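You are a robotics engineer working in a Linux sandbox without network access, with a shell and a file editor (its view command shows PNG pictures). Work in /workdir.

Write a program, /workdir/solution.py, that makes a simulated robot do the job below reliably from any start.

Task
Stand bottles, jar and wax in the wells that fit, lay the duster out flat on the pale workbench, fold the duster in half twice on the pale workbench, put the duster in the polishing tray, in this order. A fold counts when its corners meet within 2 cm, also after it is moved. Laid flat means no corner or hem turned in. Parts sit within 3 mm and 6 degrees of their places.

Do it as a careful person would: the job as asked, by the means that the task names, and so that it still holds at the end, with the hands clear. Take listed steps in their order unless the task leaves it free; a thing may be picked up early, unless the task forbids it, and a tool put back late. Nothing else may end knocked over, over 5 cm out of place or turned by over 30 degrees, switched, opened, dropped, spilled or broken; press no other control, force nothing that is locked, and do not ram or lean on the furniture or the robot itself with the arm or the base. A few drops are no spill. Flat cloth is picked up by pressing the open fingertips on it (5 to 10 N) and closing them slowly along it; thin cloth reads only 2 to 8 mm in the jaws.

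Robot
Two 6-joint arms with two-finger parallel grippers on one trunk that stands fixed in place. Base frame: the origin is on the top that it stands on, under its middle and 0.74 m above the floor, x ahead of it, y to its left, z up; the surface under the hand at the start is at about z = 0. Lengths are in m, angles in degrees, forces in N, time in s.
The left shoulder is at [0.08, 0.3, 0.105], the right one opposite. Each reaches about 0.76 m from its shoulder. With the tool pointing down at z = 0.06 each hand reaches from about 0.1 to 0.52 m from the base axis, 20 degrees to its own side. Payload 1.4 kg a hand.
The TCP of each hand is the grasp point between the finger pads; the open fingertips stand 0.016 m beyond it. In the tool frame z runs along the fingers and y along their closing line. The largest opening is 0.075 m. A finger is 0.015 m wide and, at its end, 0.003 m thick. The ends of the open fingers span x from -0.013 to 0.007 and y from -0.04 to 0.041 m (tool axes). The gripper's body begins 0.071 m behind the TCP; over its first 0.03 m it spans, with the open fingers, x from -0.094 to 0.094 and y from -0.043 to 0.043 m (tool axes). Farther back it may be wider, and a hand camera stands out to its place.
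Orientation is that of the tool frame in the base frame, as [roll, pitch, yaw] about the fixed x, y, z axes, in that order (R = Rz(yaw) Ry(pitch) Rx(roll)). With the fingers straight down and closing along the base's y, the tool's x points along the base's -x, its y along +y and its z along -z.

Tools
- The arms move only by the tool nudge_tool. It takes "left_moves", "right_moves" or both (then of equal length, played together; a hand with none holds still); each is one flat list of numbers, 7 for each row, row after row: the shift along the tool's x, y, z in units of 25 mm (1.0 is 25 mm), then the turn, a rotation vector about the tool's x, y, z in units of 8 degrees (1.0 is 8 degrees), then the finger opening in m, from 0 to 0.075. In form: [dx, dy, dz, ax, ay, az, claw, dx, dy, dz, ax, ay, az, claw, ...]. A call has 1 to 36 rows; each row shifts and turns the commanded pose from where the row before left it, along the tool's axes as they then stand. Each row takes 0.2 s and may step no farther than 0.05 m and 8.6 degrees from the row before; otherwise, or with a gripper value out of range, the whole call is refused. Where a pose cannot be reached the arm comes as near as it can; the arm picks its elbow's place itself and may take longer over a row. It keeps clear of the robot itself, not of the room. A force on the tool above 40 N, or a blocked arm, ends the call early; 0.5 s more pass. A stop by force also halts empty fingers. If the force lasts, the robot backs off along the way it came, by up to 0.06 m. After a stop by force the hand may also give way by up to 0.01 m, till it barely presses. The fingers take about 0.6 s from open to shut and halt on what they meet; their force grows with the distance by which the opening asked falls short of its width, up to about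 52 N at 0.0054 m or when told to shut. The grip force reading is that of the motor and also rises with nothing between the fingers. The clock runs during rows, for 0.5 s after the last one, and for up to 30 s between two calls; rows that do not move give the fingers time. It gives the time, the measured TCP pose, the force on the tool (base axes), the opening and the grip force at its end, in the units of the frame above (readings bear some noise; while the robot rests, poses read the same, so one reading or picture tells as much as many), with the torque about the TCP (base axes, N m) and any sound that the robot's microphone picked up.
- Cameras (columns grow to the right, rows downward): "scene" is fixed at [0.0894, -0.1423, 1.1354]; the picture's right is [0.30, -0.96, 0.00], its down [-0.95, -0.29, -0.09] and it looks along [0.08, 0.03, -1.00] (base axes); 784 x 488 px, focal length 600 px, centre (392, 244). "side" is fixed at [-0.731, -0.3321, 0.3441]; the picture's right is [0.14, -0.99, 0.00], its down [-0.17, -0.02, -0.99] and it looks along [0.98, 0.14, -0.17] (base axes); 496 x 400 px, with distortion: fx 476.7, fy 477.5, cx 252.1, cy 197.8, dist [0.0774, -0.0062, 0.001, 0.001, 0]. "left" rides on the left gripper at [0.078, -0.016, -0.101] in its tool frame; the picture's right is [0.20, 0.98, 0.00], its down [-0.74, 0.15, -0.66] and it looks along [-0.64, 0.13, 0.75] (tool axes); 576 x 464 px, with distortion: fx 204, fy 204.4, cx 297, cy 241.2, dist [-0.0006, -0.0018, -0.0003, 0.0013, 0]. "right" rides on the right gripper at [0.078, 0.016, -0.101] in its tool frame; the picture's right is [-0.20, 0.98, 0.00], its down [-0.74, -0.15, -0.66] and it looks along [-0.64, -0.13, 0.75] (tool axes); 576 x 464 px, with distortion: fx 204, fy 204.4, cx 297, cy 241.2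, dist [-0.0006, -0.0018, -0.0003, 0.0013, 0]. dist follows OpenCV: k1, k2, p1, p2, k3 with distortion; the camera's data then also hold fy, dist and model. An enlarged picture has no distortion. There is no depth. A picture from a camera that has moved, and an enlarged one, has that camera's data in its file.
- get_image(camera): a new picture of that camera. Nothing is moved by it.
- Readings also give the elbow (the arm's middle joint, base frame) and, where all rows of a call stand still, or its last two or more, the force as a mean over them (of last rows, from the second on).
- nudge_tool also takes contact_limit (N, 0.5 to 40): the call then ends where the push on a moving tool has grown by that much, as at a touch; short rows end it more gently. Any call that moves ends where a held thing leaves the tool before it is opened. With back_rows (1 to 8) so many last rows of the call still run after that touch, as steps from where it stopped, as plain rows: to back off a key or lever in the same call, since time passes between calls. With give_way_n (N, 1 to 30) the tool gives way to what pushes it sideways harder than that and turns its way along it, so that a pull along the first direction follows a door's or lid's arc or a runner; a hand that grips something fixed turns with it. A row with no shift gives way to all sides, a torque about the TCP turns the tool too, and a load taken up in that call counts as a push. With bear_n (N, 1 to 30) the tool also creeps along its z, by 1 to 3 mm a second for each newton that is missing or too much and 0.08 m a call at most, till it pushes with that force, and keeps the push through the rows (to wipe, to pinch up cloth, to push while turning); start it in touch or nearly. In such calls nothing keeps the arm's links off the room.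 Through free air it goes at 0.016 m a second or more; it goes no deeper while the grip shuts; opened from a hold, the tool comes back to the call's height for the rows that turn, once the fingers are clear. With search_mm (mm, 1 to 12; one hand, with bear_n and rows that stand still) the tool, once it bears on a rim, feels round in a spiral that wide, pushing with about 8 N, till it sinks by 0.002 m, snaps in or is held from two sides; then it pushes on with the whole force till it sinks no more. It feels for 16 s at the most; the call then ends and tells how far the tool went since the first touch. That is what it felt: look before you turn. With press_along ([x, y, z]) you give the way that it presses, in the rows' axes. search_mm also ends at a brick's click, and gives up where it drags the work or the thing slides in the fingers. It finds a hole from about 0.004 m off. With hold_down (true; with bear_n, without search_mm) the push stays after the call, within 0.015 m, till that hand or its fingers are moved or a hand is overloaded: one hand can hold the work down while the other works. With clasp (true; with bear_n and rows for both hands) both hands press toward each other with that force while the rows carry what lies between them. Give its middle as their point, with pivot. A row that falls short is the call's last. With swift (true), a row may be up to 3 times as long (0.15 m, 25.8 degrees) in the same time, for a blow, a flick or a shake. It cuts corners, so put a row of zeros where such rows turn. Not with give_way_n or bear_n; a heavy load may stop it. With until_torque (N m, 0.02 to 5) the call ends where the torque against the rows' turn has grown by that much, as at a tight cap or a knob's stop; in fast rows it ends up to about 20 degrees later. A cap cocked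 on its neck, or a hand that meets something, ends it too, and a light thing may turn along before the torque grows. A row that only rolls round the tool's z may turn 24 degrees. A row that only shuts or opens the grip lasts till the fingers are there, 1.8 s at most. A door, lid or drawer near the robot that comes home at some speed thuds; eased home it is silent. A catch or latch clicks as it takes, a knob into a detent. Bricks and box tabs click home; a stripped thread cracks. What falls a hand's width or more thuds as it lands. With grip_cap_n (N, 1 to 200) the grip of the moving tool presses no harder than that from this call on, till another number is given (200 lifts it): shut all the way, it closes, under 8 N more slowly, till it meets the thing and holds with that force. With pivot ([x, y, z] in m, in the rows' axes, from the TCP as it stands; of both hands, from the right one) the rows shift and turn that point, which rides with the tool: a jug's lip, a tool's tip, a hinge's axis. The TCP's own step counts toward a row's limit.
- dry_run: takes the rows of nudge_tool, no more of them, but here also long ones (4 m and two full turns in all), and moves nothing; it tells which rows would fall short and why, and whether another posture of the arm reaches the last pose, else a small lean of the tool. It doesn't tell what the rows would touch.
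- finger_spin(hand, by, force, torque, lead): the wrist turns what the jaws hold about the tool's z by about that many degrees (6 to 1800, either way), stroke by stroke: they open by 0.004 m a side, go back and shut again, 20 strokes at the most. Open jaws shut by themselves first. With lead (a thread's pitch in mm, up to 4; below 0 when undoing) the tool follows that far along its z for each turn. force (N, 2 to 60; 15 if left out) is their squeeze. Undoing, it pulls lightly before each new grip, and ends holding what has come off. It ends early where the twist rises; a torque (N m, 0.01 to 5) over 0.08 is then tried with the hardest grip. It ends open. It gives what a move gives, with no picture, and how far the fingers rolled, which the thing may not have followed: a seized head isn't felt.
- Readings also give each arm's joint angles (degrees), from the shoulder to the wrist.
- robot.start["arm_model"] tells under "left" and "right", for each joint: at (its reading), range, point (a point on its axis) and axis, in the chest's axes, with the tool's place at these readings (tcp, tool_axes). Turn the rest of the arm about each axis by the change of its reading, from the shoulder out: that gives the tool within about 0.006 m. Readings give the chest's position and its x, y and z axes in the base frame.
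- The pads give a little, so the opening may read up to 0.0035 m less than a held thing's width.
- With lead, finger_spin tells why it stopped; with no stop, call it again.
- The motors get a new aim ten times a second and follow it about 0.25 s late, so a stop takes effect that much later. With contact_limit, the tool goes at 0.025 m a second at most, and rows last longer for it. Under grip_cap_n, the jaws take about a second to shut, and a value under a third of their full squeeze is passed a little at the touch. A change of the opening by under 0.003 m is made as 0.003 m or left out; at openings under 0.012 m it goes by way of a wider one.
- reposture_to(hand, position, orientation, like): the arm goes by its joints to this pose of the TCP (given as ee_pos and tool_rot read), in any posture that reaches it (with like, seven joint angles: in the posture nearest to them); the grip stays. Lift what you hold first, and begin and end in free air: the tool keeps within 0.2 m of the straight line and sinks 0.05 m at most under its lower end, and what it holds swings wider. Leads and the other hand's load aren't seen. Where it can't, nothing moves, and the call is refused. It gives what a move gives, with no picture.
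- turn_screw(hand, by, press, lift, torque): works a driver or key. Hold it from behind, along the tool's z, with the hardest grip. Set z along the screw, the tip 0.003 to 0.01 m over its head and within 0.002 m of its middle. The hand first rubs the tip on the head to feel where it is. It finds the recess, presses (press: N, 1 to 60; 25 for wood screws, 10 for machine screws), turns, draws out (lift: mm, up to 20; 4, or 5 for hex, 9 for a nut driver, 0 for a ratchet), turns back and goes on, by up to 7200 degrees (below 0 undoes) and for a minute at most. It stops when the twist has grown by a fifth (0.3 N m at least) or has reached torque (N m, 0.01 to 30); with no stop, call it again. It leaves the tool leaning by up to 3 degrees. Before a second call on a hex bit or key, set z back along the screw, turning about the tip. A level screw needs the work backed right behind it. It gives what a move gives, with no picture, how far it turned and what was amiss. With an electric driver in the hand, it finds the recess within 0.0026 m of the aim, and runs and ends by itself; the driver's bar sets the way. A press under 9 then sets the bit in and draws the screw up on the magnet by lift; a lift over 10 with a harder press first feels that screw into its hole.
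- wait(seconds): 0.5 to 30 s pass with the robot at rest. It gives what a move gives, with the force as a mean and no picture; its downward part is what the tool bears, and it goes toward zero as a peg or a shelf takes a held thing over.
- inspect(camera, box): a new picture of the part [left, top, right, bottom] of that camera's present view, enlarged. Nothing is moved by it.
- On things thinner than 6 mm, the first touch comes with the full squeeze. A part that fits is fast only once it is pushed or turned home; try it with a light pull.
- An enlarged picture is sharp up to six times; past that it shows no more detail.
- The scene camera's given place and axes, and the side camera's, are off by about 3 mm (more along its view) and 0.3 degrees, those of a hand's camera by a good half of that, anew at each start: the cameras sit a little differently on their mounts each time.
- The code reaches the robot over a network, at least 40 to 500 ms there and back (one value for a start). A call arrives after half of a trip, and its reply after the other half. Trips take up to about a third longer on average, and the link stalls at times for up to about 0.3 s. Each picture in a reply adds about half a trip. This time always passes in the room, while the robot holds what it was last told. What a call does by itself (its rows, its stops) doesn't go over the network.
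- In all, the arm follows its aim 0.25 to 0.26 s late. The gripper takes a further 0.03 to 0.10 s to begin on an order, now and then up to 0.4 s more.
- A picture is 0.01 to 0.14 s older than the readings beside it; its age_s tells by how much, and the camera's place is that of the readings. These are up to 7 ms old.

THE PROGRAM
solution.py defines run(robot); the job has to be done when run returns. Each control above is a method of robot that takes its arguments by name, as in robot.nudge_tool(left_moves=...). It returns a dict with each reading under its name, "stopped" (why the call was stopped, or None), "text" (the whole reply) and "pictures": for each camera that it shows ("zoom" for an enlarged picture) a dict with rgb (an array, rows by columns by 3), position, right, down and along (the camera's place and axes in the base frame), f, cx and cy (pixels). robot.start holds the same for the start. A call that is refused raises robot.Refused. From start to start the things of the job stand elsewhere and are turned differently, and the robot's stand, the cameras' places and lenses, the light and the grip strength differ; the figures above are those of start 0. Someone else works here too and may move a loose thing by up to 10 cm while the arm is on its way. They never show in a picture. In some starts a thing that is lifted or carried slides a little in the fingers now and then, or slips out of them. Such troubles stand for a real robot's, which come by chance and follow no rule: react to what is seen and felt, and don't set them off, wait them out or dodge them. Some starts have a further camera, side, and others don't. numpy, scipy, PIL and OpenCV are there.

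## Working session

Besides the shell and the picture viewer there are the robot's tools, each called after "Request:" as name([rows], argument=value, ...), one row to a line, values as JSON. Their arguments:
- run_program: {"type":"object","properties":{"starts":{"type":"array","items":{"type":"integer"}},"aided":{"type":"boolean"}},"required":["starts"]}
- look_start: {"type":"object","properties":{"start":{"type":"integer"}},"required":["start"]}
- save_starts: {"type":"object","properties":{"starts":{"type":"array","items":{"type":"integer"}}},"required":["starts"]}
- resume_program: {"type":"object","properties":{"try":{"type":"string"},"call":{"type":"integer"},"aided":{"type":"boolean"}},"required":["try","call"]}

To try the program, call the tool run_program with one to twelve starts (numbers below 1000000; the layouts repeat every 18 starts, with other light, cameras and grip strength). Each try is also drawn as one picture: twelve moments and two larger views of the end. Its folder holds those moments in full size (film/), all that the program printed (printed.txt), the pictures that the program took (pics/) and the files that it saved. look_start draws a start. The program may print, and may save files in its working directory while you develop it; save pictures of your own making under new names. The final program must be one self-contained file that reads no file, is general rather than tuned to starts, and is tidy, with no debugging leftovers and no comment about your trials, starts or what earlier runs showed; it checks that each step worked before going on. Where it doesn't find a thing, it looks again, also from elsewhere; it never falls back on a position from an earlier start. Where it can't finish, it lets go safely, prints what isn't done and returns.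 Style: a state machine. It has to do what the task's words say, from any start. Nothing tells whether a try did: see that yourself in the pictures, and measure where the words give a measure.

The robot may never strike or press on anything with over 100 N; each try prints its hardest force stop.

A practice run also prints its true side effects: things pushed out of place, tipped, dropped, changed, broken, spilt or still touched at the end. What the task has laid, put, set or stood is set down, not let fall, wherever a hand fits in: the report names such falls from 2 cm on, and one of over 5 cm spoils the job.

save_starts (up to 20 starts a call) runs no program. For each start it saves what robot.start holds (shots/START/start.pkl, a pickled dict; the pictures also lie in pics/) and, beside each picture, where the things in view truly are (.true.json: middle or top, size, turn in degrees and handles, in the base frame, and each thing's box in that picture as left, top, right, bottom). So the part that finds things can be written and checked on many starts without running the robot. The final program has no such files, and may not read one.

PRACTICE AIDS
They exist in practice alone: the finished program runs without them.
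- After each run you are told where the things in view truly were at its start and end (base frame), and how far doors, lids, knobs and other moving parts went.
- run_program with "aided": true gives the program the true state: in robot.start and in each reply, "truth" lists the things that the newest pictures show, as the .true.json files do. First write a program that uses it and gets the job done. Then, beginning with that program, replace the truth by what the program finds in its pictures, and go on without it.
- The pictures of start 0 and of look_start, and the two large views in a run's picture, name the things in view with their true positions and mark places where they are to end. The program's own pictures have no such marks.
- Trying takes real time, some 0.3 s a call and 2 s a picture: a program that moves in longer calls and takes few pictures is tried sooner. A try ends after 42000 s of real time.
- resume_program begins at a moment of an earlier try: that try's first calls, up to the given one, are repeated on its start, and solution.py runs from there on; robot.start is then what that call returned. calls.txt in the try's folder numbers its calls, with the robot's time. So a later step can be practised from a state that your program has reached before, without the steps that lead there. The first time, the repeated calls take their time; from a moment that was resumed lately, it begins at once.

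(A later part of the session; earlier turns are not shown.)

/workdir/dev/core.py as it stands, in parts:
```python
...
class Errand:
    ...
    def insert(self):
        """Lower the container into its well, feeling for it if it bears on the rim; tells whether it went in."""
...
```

```bash
cd /workdir; cp solution.py dev/sol_batch.py; cat > solution.py <<'E'
import sys; sys.path.insert(0,'/workdir/dev')
import w
def run(robot): print('ok')
E
cat parts/60_cloth.py parts/70_hands.py
```

```text
# ------------------------------------------------------------ seeing the duster

SIDE = 0.356


class Tip:
    """A pointed place of the duster's outline, with the directions of its two flanks."""

    def __init__(self, index, place, rays):
        self.index, self.place, self.rays = index, place, rays
        self.inward = heading(rays[0] + rays[1])
        self.angle = abs(wrap(heading(rays[0]) - heading(rays[1])))


class Stretch:
    """A fairly straight part of the outline between two tips, and how well it lies along the weave."""

    def __init__(self, ends, outward, bulge, along_weave):
        self.ends, self.outward, self.bulge, self.along_weave = ends, outward, bulge, along_weave
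        self.length = dist(ends[0].place, ends[1].place)
        self.middle = (ends[0].place + ends[1].place) / 2
        self.merit = (min(self.length, 0.34) / 0.1 + 2 * along_weave - bulge / 0.02
                      - sum(abs(tip.angle - 90) for tip in ends) / 60 - max(self.length - 0.37, 0) / 0.03)


class Outline:
    """The duster as one picture shows it, laid out on the bench."""

    def __init__(self, cam, grid, searched, blocked, level=0.003):
        self.grid, places = grid, grid.places()
        self.rgb, seen = grid.picture(cam, level)
        self.seen = seen & (sample(blocked, project(cam, np.dstack([places, 0 * seen]))) == 0)
        cloth = (yellower_than_wood(self.rgb, self.seen) > 0.23) & seen & searched
        labels, _ = ndimage.label(ndimage.binary_opening(cloth, iterations=2))
        self.mask = ndimage.binary_fill_holes(labels == 1 + np.argmax(np.bincount(labels.ravel(), minlength=2)[1:]))
        self.share = self.mask.sum() * grid.cell ** 2 / SIDE ** 2
        if self.share < 0.015:
            raise Setback("the duster is not to be seen")
        contour = max(cv2.findContours(self.mask.astype(np.uint8), cv2.RETR_EXTERNAL, cv2.CHAIN_APPROX_NONE)[0], key=len)
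        self.rim = grid.place(contour[:, 0, ::-1])
        self.cells = places[self.mask]
        self.middle = self.cells.mean(0)
        self.depth = ndimage.distance_transform_edt(self.mask) * grid.cell
        self.in_view = grid.read(ndimage.binary_erosion(self.seen, iterations=int(0.008 / grid.cell)), self.rim)

    def tips(self):
        """The outline's pointed places that lie in plain view."""
        disc = np.hypot(*(np.indices((41, 41)) - 20)) * self.grid.cell < 0.025
        angles = 360 * self.grid.read(cv2.filter2D(self.mask.astype(np.float32), -1, disc / disc.sum()), self.rim) - 8
        tips = []
        for k in np.flatnonzero((angles == ndimage.minimum_filter1d(angles, 31, mode="wrap")) & (angles < 145) & self.in_view):
            flanks = [self.rim[(k + way * np.arange(5, 28)) % len(self.rim)] for way in (1, -1)]
            middles = [flank.mean(0) for flank in flanks]
            rays = [np.linalg.svd(flank - middle)[2][0] for flank, middle in zip(flanks, middles)]
            rays = [ray * np.sign(ray @ (middle - self.rim[k])) for ray, middle in zip(rays, middles)]
            apex = middles[0] + rays[0] * np.linalg.lstsq(np.transpose(rays), middles[1] - middles[0], rcond=None)[0][0]
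            if all(dist(self.rim[k], tip.place) > 0.015 for tip in tips):
                tips.append(Tip(k, apex if dist(apex, self.rim[k]) < 0.007 else self.rim[k], rays))
        return tips

    def weave(self):
        """For each cell, the strength of the red check line through it times e to the 4i(its heading)."""
        red = tints(self.rgb, 1.2)[1]
        xx, xy, yy = (cv2.Sobel(red, cv2.CV_32F, 2 - k, k, ksize=5) for k in (2, 1, 0))
        bend = (xx - yy + 2j * xy)[self.mask]
        strength = np.minimum(abs(bend), np.maximum(-(xx + yy)[self.mask], 0)) * (self.depth[self.mask] > 0.006)
        return np.maximum(strength - 2 * np.median(abs(bend)), 0) * np.exp(2j * np.angle(bend))

    def stretches(self):
        weave, found = self.weave(), []
        for a, b in itertools.permutations(self.tips(), 2):
            along, length = unit(b.place - a.place), dist(a.place, b.place)
            across = np.array([-along[1], along[0]])
            bulge = abs((np.roll(self.rim, -a.index, 0)[:(b.index - a.index) % len(self.rim) + 1] - a.place) @ across).max()
            if length > 0.11 and bulge < 0.06:
                run, depth = ((self.cells - a.place) @ np.column_stack([along, across])).T
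                lines = weave[(run > 0) & (run < length) & (abs(depth) < 0.06)]
                match = (lines.sum() * np.exp(-4j * np.radians(heading(along)))).real / (abs(lines).sum() + 1e-9)
                found.append(Stretch((a, b), across * np.sign((a.place - self.middle) @ across), bulge, match))
        return found

    def on_check_line(self, place, along):
        """The place moved sideways onto the red line that runs near it for some way along a direction."""
        offsets, across = np.arange(-0.014, 0.0141, 0.0005), toward(heading(along) + 90)
        places = place + offsets[:, None, None] * across + np.linspace(-0.005, 0.025, 15)[:, None] * along
        redness = sample(tints(self.rgb, 0.8)[1], self.grid.index(places)[..., ::-1] + 0.5).mean(1)
        return place + offsets[redness.argmax()] * across

    def edge_from(self, place, inward):
        """Where the cloth begins on a line through a place near its edge."""
        line = place + np.arange(-0.02, 0.03, 0.001)[:, None] * inward
        return line[self.grid.read(self.mask, line).argmax()]

    def spot(self, tip, yaw, width):
        """The place nearest to a tip where both open fingers come down on cloth, or None."""
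        near = self.cells[np.linalg.norm(self.cells - tip.place, axis=1) < 0.06]
        soles = np.array([side * width / 2 * toward(yaw + 90) + end * 0.005 * toward(yaw) for side in (-1, 1) for end in (-1, 1)])
        near = near[self.grid.read(self.depth, near[:, None] + soles).min(1) > 0.008]
        return near[np.linalg.norm(near - tip.place, axis=1).argmin()] if len(near) else None


class Sheet:
    """The four-sided figure that fits an outline best, and how far the outline strays from it."""

    def __init__(self, outline):
        rim = outline.rim
        centre, self.size, turn = cv2.minAreaRect(rim.astype(np.float32))
        corners = cv2.boxPoints((centre, self.size, turn)).astype(float)
        for _ in range(2):
            sides = []
            for a, b in zip(corners, np.roll(corners, -1, 0)):
                run, off = (rim - a) @ unit(b - a) / dist(a, b), (rim - a) @ toward(heading(b - a) + 90)
                near = rim[(run > 0.08) & (run < 0.92) & (abs(off) < 0.04)]
                line = cv2.fitLine((1000 * (near if len(near) > 10 else np.array([a, b]))).astype(np.float32), cv2.DIST_L1, 0, 0.01, 0.01)
                dx, dy, x, y = line.ravel()
                sides.append(vec(-dy, dx, (dy * x - dx * y) / 1000))
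            crossings = np.cross(np.roll(sides, 1, 0), sides)
            corners = crossings[:, :2] / crossings[:, 2:]
        self.corners, following = corners, np.roll(corners, -1, 0)
        self.lengths = np.linalg.norm(following - corners, axis=1)
        self.midpoints = (corners + following) / 2
        border = corners + (following - corners) * np.linspace(0, 1, 100)[:, None, None]
        gaps = np.linalg.norm(border[:, :, None] - rim, axis=3)
        self.stray = max(gaps.min((0, 1)).max(), gaps.min(2).max())
        self.corner_gaps, self.side_gap = gaps[0].min(1), gaps[17:83].min(2).max()
        self.whole, self.middle = outline.in_view.all(), corners.mean(0)

    def ends(self, way):
        """The midpoints of the two opposite sides that lie hindmost and foremost in a direction."""
        k = np.argmin(self.midpoints @ way)
        return self.midpoints[k], self.midpoints[k - 2]

    def fits(self, long, short, under, over, stray):
        """Whether it is a rectangle of these sides, within so much under and over, and the outline keeps to it."""
        excess = np.sort(self.lengths) - [short, short, long, long]
        return bool(self.whole and excess.min() > -under and excess.max() < over and self.stray < stray)


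def outline_in(room, cam, low, high, cell=0.0015, level=0.003):
    """The outline of the duster within a rectangle of the bench, or None."""
    grid = Grid(low, high, cell)
    cells = np.dstack([grid.places(), np.full(grid.shape, level)]).reshape(-1, 3)
    behind = [hidden_by(cells, cam["position"], t.foot, t.radius + 0.007, t.height + 0.004) for t in room.tray.containers]
    searched = ((cells[:, 0] < room.front + 0.04) & ~np.any(behind, 0)).reshape(grid.shape)
    blocked = room.arm_mask(cam) if cam["position"][2] > OVERHEAD else finger_mask(cam["rgb"])
    try:
        return Outline(cam, grid, searched, blocked, level)
    except Setback:
        return None


def search_duster(room):
    """The duster's rough outline, sought over all the bench: from above, past the arms, then with the hand cameras."""
    rig, bench = room.rig, ((-0.1, -0.9), (0.75, 0.9), 0.004, 0.015)

    def views():
        yield rig.picture("scene")
        room.clear_view(np.vstack([patch((0.1, y - 0.15), (0.45, y + 0.15)) for y in (-0.55, 0.55)]))
        yield rig.picture("scene")
        for y, arm in itertools.product((0.55, 0.1), rig.arms):
            yield look_at(room, arm, patch((0.1, arm.side * y - 0.15), (0.45, arm.side * y + 0.15)))

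    for cam in views():
        outline = outline_in(room, cam, *bench)
        if outline:
            return outline
    raise Setback("the duster is not to be seen")


def see_duster(room, low, high, level=0.003):
    """The duster's outline, from an enlarged picture of where it should lie, or else of where it is found."""
    rig, low, high, points = room.rig, vec(low), vec(high), patch(low, high)
    for _ in range(3):
        room.clear_view(points)
        cam = rig.close_up("scene", rig.scene, patch(low - 0.03, high + 0.03))
        room.survey(cam)
        outline = outline_in(room, cam, low - 0.03, high + 0.03, level=level)
        if outline and outline.in_view.all():
            return outline
        rim = (outline or search_duster(room)).rim
        low, high = rim.min(0) - 0.04, rim.max(0) + 0.04
        points = np.column_stack([rim + 0.15 * (rim - rim.mean(0)), np.zeros(len(rim))])[::len(rim) // 60 + 1]
        if outline and not in_picture(rig.scene, project(rig.scene, points)).all():
            break
    arm = rig.arms[0 if rim[:, 1].mean() > 0 else 1]
    other = outline_in(room, look_at(room, arm, patch(low, high)), low - 0.03, high + 0.03, level=level)
    if other and (other.in_view.all() or not outline):
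        return other
    if not outline:
        raise Setback("the duster is not to be seen")
    return outline

# ---------------------------------------------------------- handling the duster

HOVER, ELBOW_EASY, HEM_DEPTH, LAYER, NO_CLOTH = 0.05, 38, 0.032, 0.001, 0.00015


class Pinch:
    """A way to pinch cloth: where the open fingertips come down, and the hand's drift in closing.

    With a step, the finger toward which the hand drifts stands that much higher than the other. With a twist, the
    hand turns about the vertical as it drifts.
    """

    def __init__(self, arm, spot, yaw, lean, width, drift=(0, 0), step=0.0, twist=0.0):
        self.arm, self.spot, self.yaw, self.lean, self.width = arm, spot, yaw, lean, width
        self.R, self.drift, self.step, self.twist = attitude(yaw, lean), vec(drift, 0), step, twist
        self.end = spot + self.drift[:2]

    def pose(self, height=0.0, closed=0.0):
        """The tool's pose with the fingertips at a height and closed by a share of the way."""
        roll = np.degrees(self.step / max(self.width * (1 - closed), 0.02))
        R = rot_z(closed * self.twist) @ rot(roll * np.cross(unit(self.drift), UP)) @ self.R
        return vec(self.spot, height) + closed * self.drift - R @ FINGERTIP, R

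    def postures(self):
        """Joint angles and openings: hovering, set down, and shut."""
        return [(self.arm.joints_for(*self.pose(z, closed)), self.width * (1 - closed)) for z, closed in ((HOVER, 0), (0, 0), (0, 1))]

    def balls(self):
        return [self.arm.spheres(q, width) for q, width in self.postures]


def closing(width, end=0.0, pace=0.004, dwell=1):
    """Openings, row by row, for pressing, then closing slowly; the last bit is one step, as the gripper needs."""
    return [width] * 10 + list(np.arange(width, max(end, 0.013) - 0.0005, -pace).repeat(dwell)) + [end] * (1 if end else 4)


def downward(pinches):
    """The way down in the axes of the hands that make these pinches."""
    return unit(sum(pinch.R.T @ -UP for pinch in pinches)).tolist()


class Hands:
    """Pinching, carrying and laying cloth with one arm or both."""

    def __init__(self, room):
        self.room, self.rig = room, room.rig

    def holders(self):
        return [arm for arm in self.rig.arms if arm.holding]

    def pinches(self, arm, spot, yaw, width, drift=(0, 0), twist=0.0):
        """The pinches on a spot that an arm can make, by their lean about the closing line, upright first."""
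        leans = sorted(range(-45, 46, 5), key=abs)
        return filter(self.can_make, (Pinch(arm, spot, yaw, lean, width, drift, twist=twist) for lean in leans))

    def can_make(self, pinch):
        room, soles = self.room, pinch.spot + np.outer([-0.5, 0, 0.5], pinch.width * toward(pinch.yaw + 90))
        return (not room.tray.in_the_way(soles) and all(slack(q) > 3 for q, _ in pinch.postures)
                and all(room.clearance(pinch.arm, q, w, touching=True, others=False) > 0.004 for q, w in pinch.postures))

    @staticmethod
    def hem_pinch(arm, outline, place, inward, yaw, layers):
        """The upright pinch that has one finger on the bench and one on the cloth, and stands the edge up between them."""
        width = HEM_DEPTH + 0.009
        spot = outline.edge_from(place, inward) + (HEM_DEPTH - width / 2) * inward
        for lean in sorted(range(-12, 13, 3), key=abs):
            pinch = Pinch(arm, spot, yaw, lean, width, inward * width / 2, layers * LAYER)
            if slack(arm.joints_for(*pinch.pose(0.022))) > 3:
                return pinch
        raise Setback(f"the {arm.name} hand cannot stand upright on the duster")

    @staticmethod
    def apart(both):
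        return all(ball_gap(a, b) > 0.028 for a, b in itertools.product(*(pinch.balls for pinch in both)))

    def together(self, left, right):
        """Of the pinches open to the two hands, the most upright two that keep the arms apart, or None."""
        return next(filter(self.apart, sorted(itertools.product(left, right), key=lambda both: sum(p.lean ** 2 for p in both))), None)

    def come_down(self, pinches):
        """Bring the open fingertips to just above the cloth."""
        rig, arms = self.rig, [pinch.arm for pinch in pinches]
        for pinch in pinches:
            self.room.make_way(pinch.arm, [q for q, _ in pinch.postures])
        for pinch in pinches:
            self.room.travel(pinch.arm, pinch.postures[0][0], pinch.width)
        rig.settle(arms, [pinch.pose(HOVER) for pinch in pinches], 0.004)
        if rig.follow(arms, [[pinch.pose(0.025) for pinch in pinches]], step=0.015):
            raise Setback("the fingers met something on their way down")
        rig.settle(arms, [pinch.pose(0.025) for pinch in pinches])
        rig.follow(arms, [[pinch.pose(0.007) for pinch in pinches]], step=0.008, contact_limit=15)

    def take(self, pinches):
        """Press the open fingertips on the cloth and close them slowly."""
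        self.come_down(pinches)
        self.gather(pinches)

    def gather(self, pinches):
        width, by_hem = pinches[0].width, pinches[0].step
        self.stroke(pinches, closing(width, pace=0.0031, dwell=2) if by_hem else closing(width), 8 if by_hem else 7)
        self.clamp(pinches, 0.014 if by_hem else 0.008)

    def clamp(self, pinches, lift):
        """Squeeze with the full force, lift a little, and check that there is cloth between the fingers."""
        rig, arms = self.rig, [pinch.arm for pinch in pinches]
        rig.hold(arms, rows=2, grip_cap_n=40)
        rig.rise(arms, lift, grip_cap_n=200)
        for arm, pinch in zip(arms, pinches):
            arm.attitude, arm.holding = (pinch.yaw, pinch.lean), arm.reading("width") > NO_CLOTH
        if not all(arm.holding for arm in arms):
            self.undo(pinches)
            rig.rise(arms, 0.04)
            raise Setback("a pinch took no cloth")

    def press(self, pinches, shares, widths, force):
        """Bear on the bench while the hands go through shares of their drift, with these openings."""
        arms = [pinch.arm for pinch in pinches]
        heights = [(p + R @ FINGERTIP)[2] for p, R in (arm.aimed() for arm in arms)]
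        paths = [[pinch.arm.joints_for(*pinch.pose(z, share)) for share in shares] for pinch, z in zip(pinches, heights)]
        return self.rig.play(arms, paths, widths, bear_n=force, press_along=downward(pinches))

    def stroke(self, pinches, widths, force):
        """Bear on the bench while the opening runs through the widths and the hands drift along."""
        widths = np.array(widths)
        for _ in range(4):
            if not self.press(pinches, 1 - widths / pinches[0].width, widths, force):
                break
            widths = widths[abs(widths - np.mean([pinch.arm.reading("width") for pinch in pinches])).argmin():]

    def undo(self, pinches):
        """Undo pinches on the bench: the opening fingers spread the gathered cloth again."""
        width = pinches[0].width
        self.rig.follow([pinch.arm for pinch in pinches], [[pinch.pose(0.006, 1) for pinch in pinches]], step=0.008)
        self.stroke(pinches, [0.0] * 8 + list(np.arange(0.013, width, 0.004)) + [width] * 2, 5)
        for pinch in pinches:
            pinch.arm.holding = False

    def push(self, pinches):
        """Slide lying cloth under the open fingertips, as far as the pinches drift."""
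        self.come_down(pinches)
        steps = np.linspace(0, 1, 3 + int(max(np.linalg.norm(pinches[0].drift) / 0.008, abs(pinches[0].twist) / 2)))
        self.press(pinches, vec([0] * 9, steps, 1, 1), None, 5)
        self.rig.rise([pinch.arm for pinch in pinches], 0.04)

    def let_go(self, arms, width=0.03):
        self.rig.hold(arms, width, 2)
        for arm in arms:
            arm.holding = False
        self.rig.rise(arms, 0.04)

    def pose(self, arm, tip, roll, lean, liked=0):
        """The pose with the fingertips at a place whose outward pitch is nearest to the liked one."""
        for pitch in sorted(range(-30, 100, 2), key=lambda pitch: abs(pitch - liked)):
            R = rot_z(arm.bearing(tip)) @ rot_y(-pitch) @ attitude(roll, lean)
            q = arm.joints_for(tip - R @ FINGERTIP, R)
            if slack(q) > 4 and q[2] > ELBOW_EASY and self.room.clearance(arm, q, 0.0, touching=True, others=False) > 0.004:
                return tip - R @ FINGERTIP, R
        raise Setback(f"the {arm.name} hand cannot get to {np.round(tip, 2)}")

    def course(self, arms, stations):
        """The arms' poses, a short way apart, through stations that give (x, y, z, yaw, lean) for each fingertip."""
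        stops = np.array([[vec(at[:3], wrap(at[3] - arm.bearing(at)), at[4]) for arm, at in zip(arms, station)]
                          for station in stations])
        poses = []
        for last, move in zip(stops, np.diff(stops, axis=0)):
            count = int(1 + max(np.linalg.norm(move[:, :3], axis=1).max() / 0.05, abs(move[:, 3]).max() / 15))
            for k in range(1, count + 1):
                poses.append(self.poses(arms, last + move * k / count))
        return poses

    def poses(self, arms, stop):
        """Poses for (x, y, z, roll, lean) of each hand; two hands pitch as far as it takes to keep them apart."""
        for pitch in range(0, 61, 6):
            poses = [self.pose(arm, at[:3], np.clip(at[3], -105, 105), at[4], pitch) for arm, at in zip(arms, stop)]
            if len(arms) == 1 or self.gap([arm.joints_for(*pose) for arm, pose in zip(arms, poses)]) > 0.025:
                return poses
        raise Setback("the arms would meet")

    def gap(self, joints, width=0.0):
        return ball_gap(*(arm.spheres(q, width) for arm, q in zip(self.rig.arms, joints)))

    def carry(self, arms, stations, step=0.03):
        paths = lines(arms, self.course(arms, [[vec(arm.tip(), arm.attitude) for arm in arms], *stations]), step, 6)
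        if len(arms) == 1:
            self.room.make_way(arms[0], paths[0][::3])
        self.run(arms, paths)
        for arm, at in zip(arms, stations[-1]):
            arm.attitude = at[3:]

    def run(self, arms, paths, **options):
        stopped = self.rig.play(arms, paths, **options)
        for arm in arms:
            arm.holding = arm.holding and arm.reading("width") > NO_CLOTH
        if stopped or not all(arm.holding for arm in arms):
            raise Setback(stopped or "the duster slipped out of the fingers")

    def shake(self, arms, times):
        """Jerk the hanging cloth up and down so that its tangles drop out."""
        poses = [arm.aimed() for arm in arms]
        drops = (0.06, 0.0) * times + (0.0,) * 4
        self.run(arms, [[arm.joints_for(p - drop * UP, R) for drop in drops] for arm, (p, R) in zip(arms, poses)], swift=True)
```

Request:
run_program(starts=[0], aided=true)

```text
start 0: the program ran to its end; ended at 0 s after 0 calls; force stops 0; side effects: none; picture: runs/144_start0/film.png
truly, at the start (base frame, m): polishing tray middle [0.227, -0.056, 0.014], turned 86.0 degrees; shellac bottle middle [0.216, 0.0, 0.054], turned 86.0 degrees; oil bottle middle [0.318, -0.113, 0.046], turned 86.0 degrees; pumice jar middle [0.315, -0.017, 0.034], turned 86.0 degrees; wax stick middle [0.219, -0.101, 0.044], turned 86.0 degrees; duster middle [0.281, -0.543, 0.02], its own corners [[0.243, -0.427, 0.001], [0.34, -0.489, 0.001], [0.264, -0.643, 0.001], [0.31, -0.592, 0.065]], 23% lying open; pale workbench top [0.34, -0.345, 0.0], turned 90.0 degrees; polishing tray top [0.263, -0.059, 0.006], turned 86.0 degrees; bass port middle [0.415, -0.25, -0.301], turned -90.0 degrees; tweeter middle [0.415, -0.325, -0.311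], turned -90.0 degrees; woofer middle [0.415, -0.41, -0.303], turned -90.0 degrees
truly, at the end (base frame, m): polishing tray middle [0.227, -0.056, 0.014], turned 86.0 degrees; shellac bottle middle [0.216, 0.0, 0.054], turned 86.0 degrees; oil bottle middle [0.318, -0.113, 0.046], turned 86.0 degrees; pumice jar middle [0.315, -0.017, 0.034], turned 86.0 degrees; wax stick middle [0.219, -0.101, 0.044], turned 86.0 degrees; duster middle [0.281, -0.543, 0.02], its own corners [[0.243, -0.427, 0.001], [0.34, -0.489, 0.001], [0.264, -0.643, 0.001], [0.31, -0.592, 0.065]], 23% lying open; pale workbench top [0.34, -0.345, 0.0], turned 90.0 degrees; polishing tray top [0.263, -0.059, 0.006], turned 86.0 degrees; bass port middle [0.415, -0.25, -0.301], turned -90.0 degrees; tweeter middle [0.415, -0.325, -0.311], turned -90.0 degrees; woofer middle [0.415, -0.41, -0.303], turned -90.0 degrees
ok
```

```bash
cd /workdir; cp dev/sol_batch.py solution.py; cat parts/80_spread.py
```

```text
# --------------------------------------------------------- spreading the duster

PINCH, TAUT, NEAR_HEM, HANGING = 0.05, 0.37, 0.145, (0.43, 0.42)


def bar(middle, z, span, yaws, turn=0.0, leans=(0, 0)):
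    """A station for both hands, a span apart on a line that is turned from the y axis."""
    return [vec(middle + side * span / 2 * toward(90 + turn), z, yaw + turn, lean)
            for side, yaw, lean in zip((1, -1), yaws, leans)]


class Pair:
    """Two pinches and the way on which they lift the cloth until it hangs across the robot's front."""

    def __init__(self, pinches, turn, centre_y):
        self.pinches, self.turn, self.centre_y, self.by_hem = pinches, turn, centre_y, bool(pinches[0].step)
        self.yaws = [pinch.yaw - turn for pinch in pinches]
        line = pinches[0].end - pinches[1].end
        self.span = np.linalg.norm(line) - 0.004
        middle, goal, slant = pinches[1].end + line / 2, vec(0.37, centre_y), wrap(heading(line) - 90)
        self.lift = [bar(middle + (goal - middle) * t, 0.06 + 0.2 * t, self.span, [y + (turn - slant) * (1 - t) for y in self.yaws],
                         slant * (1 - t), [pinch.lean * (1 - t) for pinch in pinches]) for t in np.linspace(0, 1, 5)]

    def at(self, x, z):
        """The station at a distance and height; held by its hem, the cloth hangs down farther."""
        return bar(vec(x, self.centre_y), z + 0.024 * (self.by_hem and z > 0.2), self.span, self.yaws)


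class Spreader:
    """Gets the duster flat by lifting it again and again by two tips of its outline and laying it out."""

    def __init__(self, hands):
        self.hands, self.room, self.rig = hands, hands.room, hands.rig
        self.random = np.random.default_rng(0)
        self.centre_y = 0.03 * self.room.open_side
        self.laid_outward, self.wiped = False, []

    def tip_pinches(self, arm, outline, tip, turn):
        """The pinches that an arm can make at a tip, each with its cost."""
        options = []
        for yaw, cost in ((-90, 0), (-45, 0.5), (0, 0.7), (45, 1.2)):
            yaw = turn + arm.side * yaw
            spot, closing = outline.spot(tip, yaw, PINCH), toward(yaw + 90)
            if spot is not None:
                drift = PINCH / 2 * np.clip(2 * closing @ toward(tip.inward), -1, 1) * closing
                options += [(cost + abs(pinch.lean) / 30 + dist(spot, tip.place) / 0.02, pinch)
                            for pinch in self.hands.pinches(arm, spot, yaw, PINCH, drift)]
        return options

    def hem_pinches(self, outline, stretch):
        """The turn of a whole hem that faces the robot and the pinches that take it by its edge, if there are such."""
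        turn, pinches = heading(-stretch.outward), []
        if stretch.length < 0.31 or abs(turn) > 30 or stretch.along_weave < 0.4 or stretch.bulge > 0.03:
            return []
        for arm, tip in zip(self.rig.arms, sorted(stretch.ends, key=lambda tip: -tip.place[1])):
            for place in tip.place - arm.side * np.outer((0.016, 0.022, 0.028), toward(turn + 90)):
                if outline.grid.read(outline.depth, place + HEM_DEPTH * toward(turn)) > 0.012:
                    break
            with contextlib.suppress(Setback):
                pinches.append(self.hands.hem_pinch(arm, outline, place, toward(turn), turn - 90 * arm.side, 1))
        return [(-9, turn, *pinches)] if len(pinches) == 2 and all(map(self.hands.can_make, pinches)) else []

    def plan_pair(self, outline, stretch):
        """The best way for the two hands to take a stretch by its ends, or None."""
        hands, options = self.hands, self.hem_pinches(outline, stretch) if self.laid_outward else []
        for tips in (stretch.ends, stretch.ends[::-1]):
            turn = wrap(heading(tips[0].place - tips[1].place) - 90)
            if abs(turn) < 110:
                choices = [self.tip_pinches(arm, outline, tip, turn) for arm, tip in zip(self.rig.arms, tips)]
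                cost = abs(turn) / 45 + 2 * (outline.share > 0.8) * (stretch.outward @ toward(turn) > 0)
                options += [(a + b + cost, turn, left, right) for (a, left), (b, right) in itertools.product(*choices)]
        options = (option for option in sorted(options, key=lambda option: option[0]) if hands.apart(option[2:]))
        for _, turn, *pinches in itertools.islice(options, 4):
            pair = Pair(pinches, turn, self.centre_y)
            try:
                hands.course(self.rig.arms, [[vec(p.end, 0.01, p.yaw, p.lean) for p in pinches], *pair.lift,
                                             *(pair.at(*station) for station in (HANGING, *self.inward_way(), (0.24, 0.03)))])
                return pair
            except Setback:
                continue
        return None

    def corner_wipe(self, outline):
        """The stroke that skims outward over a curled corner of the otherwise flat duster, or None."""
        sheet = Sheet(outline)
        if outline.share < 0.92 or sheet.side_gap > 0.015 or sheet.corner_gaps.max() > 0.032:
            return None
        for corner, gap in zip(sheet.corners, sheet.corner_gaps):
            if gap > 0.008 and sum(dist(corner, place) < 0.04 for place in self.wiped) < 2:
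                arm, out, run = self.rig.arms[int(corner[1] < sheet.middle[1])], unit(corner - sheet.middle), 0.035 + 2 * gap
                strokes = [pinch for turn in (0, 45, -45, 90, -90) for pinch in self.hands.pinches(
                    arm, corner - (run + 0.006) * out, arm.bearing(corner) + turn, 0.0, run * out)]
                if strokes:
                    return min(strokes, key=lambda stroke: abs(stroke.lean))
        return None

    def wipe(self, stroke):
        """Skim a fingertip along the stroke, just above the cloth, and press down at its end."""
        self.wiped.append(stroke.end)
        self.hands.come_down([stroke])
        stroke.arm.settle(*stroke.pose(0.006))
        stroke.arm.follow([stroke.pose(0.006, 1)], step=0.006)
        self.hands.press([stroke], [1] * 8, None, 3)
        self.rig.rise([stroke.arm], 0.04)

    def step(self, outline):
        """Wipe a curled corner flat, or else lift and lay the duster once, in the way that promises most."""
        def merit(stretch):
            return stretch.merit - 2 * self.laid_outward * stretch.outward[0] + self.random.normal(0, 0.2)

        stroke = self.corner_wipe(outline)
        if stroke:
            return self.wipe(stroke)
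        self.wiped = []
        for stretch in sorted(outline.stretches(), key=merit, reverse=True)[:10]:
            pair = self.plan_pair(outline, stretch)
            if pair:
                self.laid_outward = False
                flipped = stretch.outward @ toward(pair.turn) > 0
                self.hands.take(pair.pinches)
                self.hang(pair)
                if flipped and outline.share > 0.7 and pair.span > 0.28:
                    return self.lay_outward(pair)
                return self.lay_inward(pair, not flipped and pair.span > 0.26)
        self.laid_outward = False
        return self.toss(outline)

    def hang(self, pair):
        """Lift the cloth, draw it taut between the hands, and shake it out."""
        hands, arms = self.hands, self.rig.arms
        hands.carry(arms, [*pair.lift, pair.at(*HANGING)])
        reached = pair.span
        while reached > pair.span - 0.015 and pair.span < TAUT:
            pair.span += 0.025
            hands.carry(arms, [pair.at(*HANGING)])
            reached = dist(arms[0].tip(), arms[1].tip())
        pair.span = min(reached + 0.004, TAUT)
        hands.carry(arms, [pair.at(*HANGING)])
        hands.shake(arms, 3)

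    def lay_outward(self, pair):
        """Lay the cloth away from the robot, which leaves its free hem flat and near."""
        end = min(self.room.front - 0.04, 0.56)
        stations = (0.29, 0.36), (0.28, 0.325), (0.42, 0.25), (end, 0.1), (end, 0.02)
        self.hands.carry(self.rig.arms, [pair.at(*station) for station in stations])
        self.hands.let_go(self.rig.arms)
        self.laid_outward = True

    def inward_way(self):
        """Stations (x, z) on which the cloth comes toward the robot over the bench's edge, if there is one."""
        front = self.room.front
        if front > 0.64:
            return (0.63, 0.36), (0.63, 0.325), (0.42, 0.21)
        return (front + 0.06, 0.35), (front + 0.07, 0.2), (front - 0.05, 0.1), (front - 0.15, 0.06)

    def lay_inward(self, pair, gently):
        """Draw the cloth toward the robot, which opens what is folded under."""
        hands, arms, end = self.hands, self.rig.arms, NEAR_HEM + PINCH + 0.008
        hands.carry(arms, [pair.at(*station) for station in (*self.inward_way(), (end + 0.07, 0.045))])
        landing = gently and hands.together(*(
            hands.pinches(arm, at[:2] - drift, at[3], pinch.width, drift) for arm, at, pinch in zip(arms, pair.at(end, 0), pair.pinches)
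            for drift in [(rot_z(-pair.turn) @ pinch.drift)[:2]]))
        if landing:
            self.land(landing, pair.by_hem)
        else:
            hands.carry(arms, [pair.at(end, 0.015)])
            hands.let_go(arms)

    def land(self, pinches, by_hem):
        """Set held corners down so that they point the right way, unroll them, and draw the hem straight."""
        rig, arms = self.rig, self.rig.arms

        def pose(pinch, back, z, tilt):
            poses = ((vec(pinch.end + [back, 0], z) - R @ FINGERTIP, R) for R in (rot_y(t) @ pinch.R for t in range(tilt, -1, -4)))
            return next((pose for pose in poses if slack(pinch.arm.joints_for(*pose)) > 2), pinch.pose(z, 1))

        tilt = 0 if by_hem else 28
        stations = (0.022, 0.035, tilt), (0.012, 0.01, tilt), (0, 0.007, 0)
        self.hands.run(arms, lines(arms, [[pose(pinch, *station) for pinch in pinches] for station in stations], 0.01, 5))
        self.hands.undo(pinches)
        rig.follow(arms, [[(p + [-0.015, arm.side * 0.008, 0], R) for arm in arms for p, R in [arm.aimed()]]], step=0.005,
                   bear_n=5, press_along=downward(pinches))
        rig.rise(arms, 0.04)
        overhang = NEAR_HEM + SIDE + 0.008 + 0.02 * by_hem - self.room.front
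        if overhang > 0.004:
            self.draw_in(vec(-overhang, -0.4 * overhang * self.room.open_side))

    def draw_in(self, way):
        """Slide the flat cloth toward the robot, where the bench is too short for it."""
        both = self.hands.together(*(
            [pinch for yaw in (0, -45, -90) for pinch in self.hands.pinches(
                arm, vec(NEAR_HEM + 0.05, self.centre_y + arm.side * 0.12), arm.side * yaw, 0.04, way)] for arm in self.rig.arms))
        if both:
            self.hands.push(both)

    def toss(self, outline):
        """Lift the duster with one hand, shake it out, and lay it down between the arms."""
        hands, side = self.hands, 1 if outline.middle[1] > -0.1 * self.room.open_side else -1
        arm = self.rig.arms[side < 0]
        room_for_fingers = np.minimum(outline.depth[outline.mask], 0.03) + np.minimum(self.room.grid.read(self.room.clutter_gap, outline.cells), 0.1) / 3
        merits = room_for_fingers + self.random.uniform(0, 0.006, len(outline.cells))
        pinches = (pinch for spot in outline.cells[np.argsort(-merits)[:4000:40]] for turn in (0, 45, -45, 90, -90)
                   for pinch in hands.pinches(arm, spot, arm.bearing(spot) + turn, 0.06))
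        pinch = next(pinches, None)
        if pinch is None:
            raise Setback("no place on the duster is within reach")
        hands.take([pinch])
        roll, start = pinch.yaw - arm.bearing(pinch.spot), pinch.spot
        raised = arm.axis[:2] + max(arm.radius(start), 0.3) * toward(arm.bearing(start))

        def station(place, z):
            return [vec(place, z, arm.bearing(place) + roll, 0)]

        swing = [arm.axis[:2] + 0.42 * toward(angle) for angle in np.linspace(arm.bearing(start), -50 * side, 5)]
        hands.carry([arm], [[vec(start, 0.12, pinch.yaw, pinch.lean)], station(raised, 0.33), *(station(place, 0.55) for place in swing)])
        hands.shake([arm], 3)
        hands.carry([arm], [station(vec(0.33, self.centre_y + y * side), z) for y, z in ((-0.12, 0.5), (-0.11, 0.3), (0.14, 0.03))])
        hands.let_go([arm])
```

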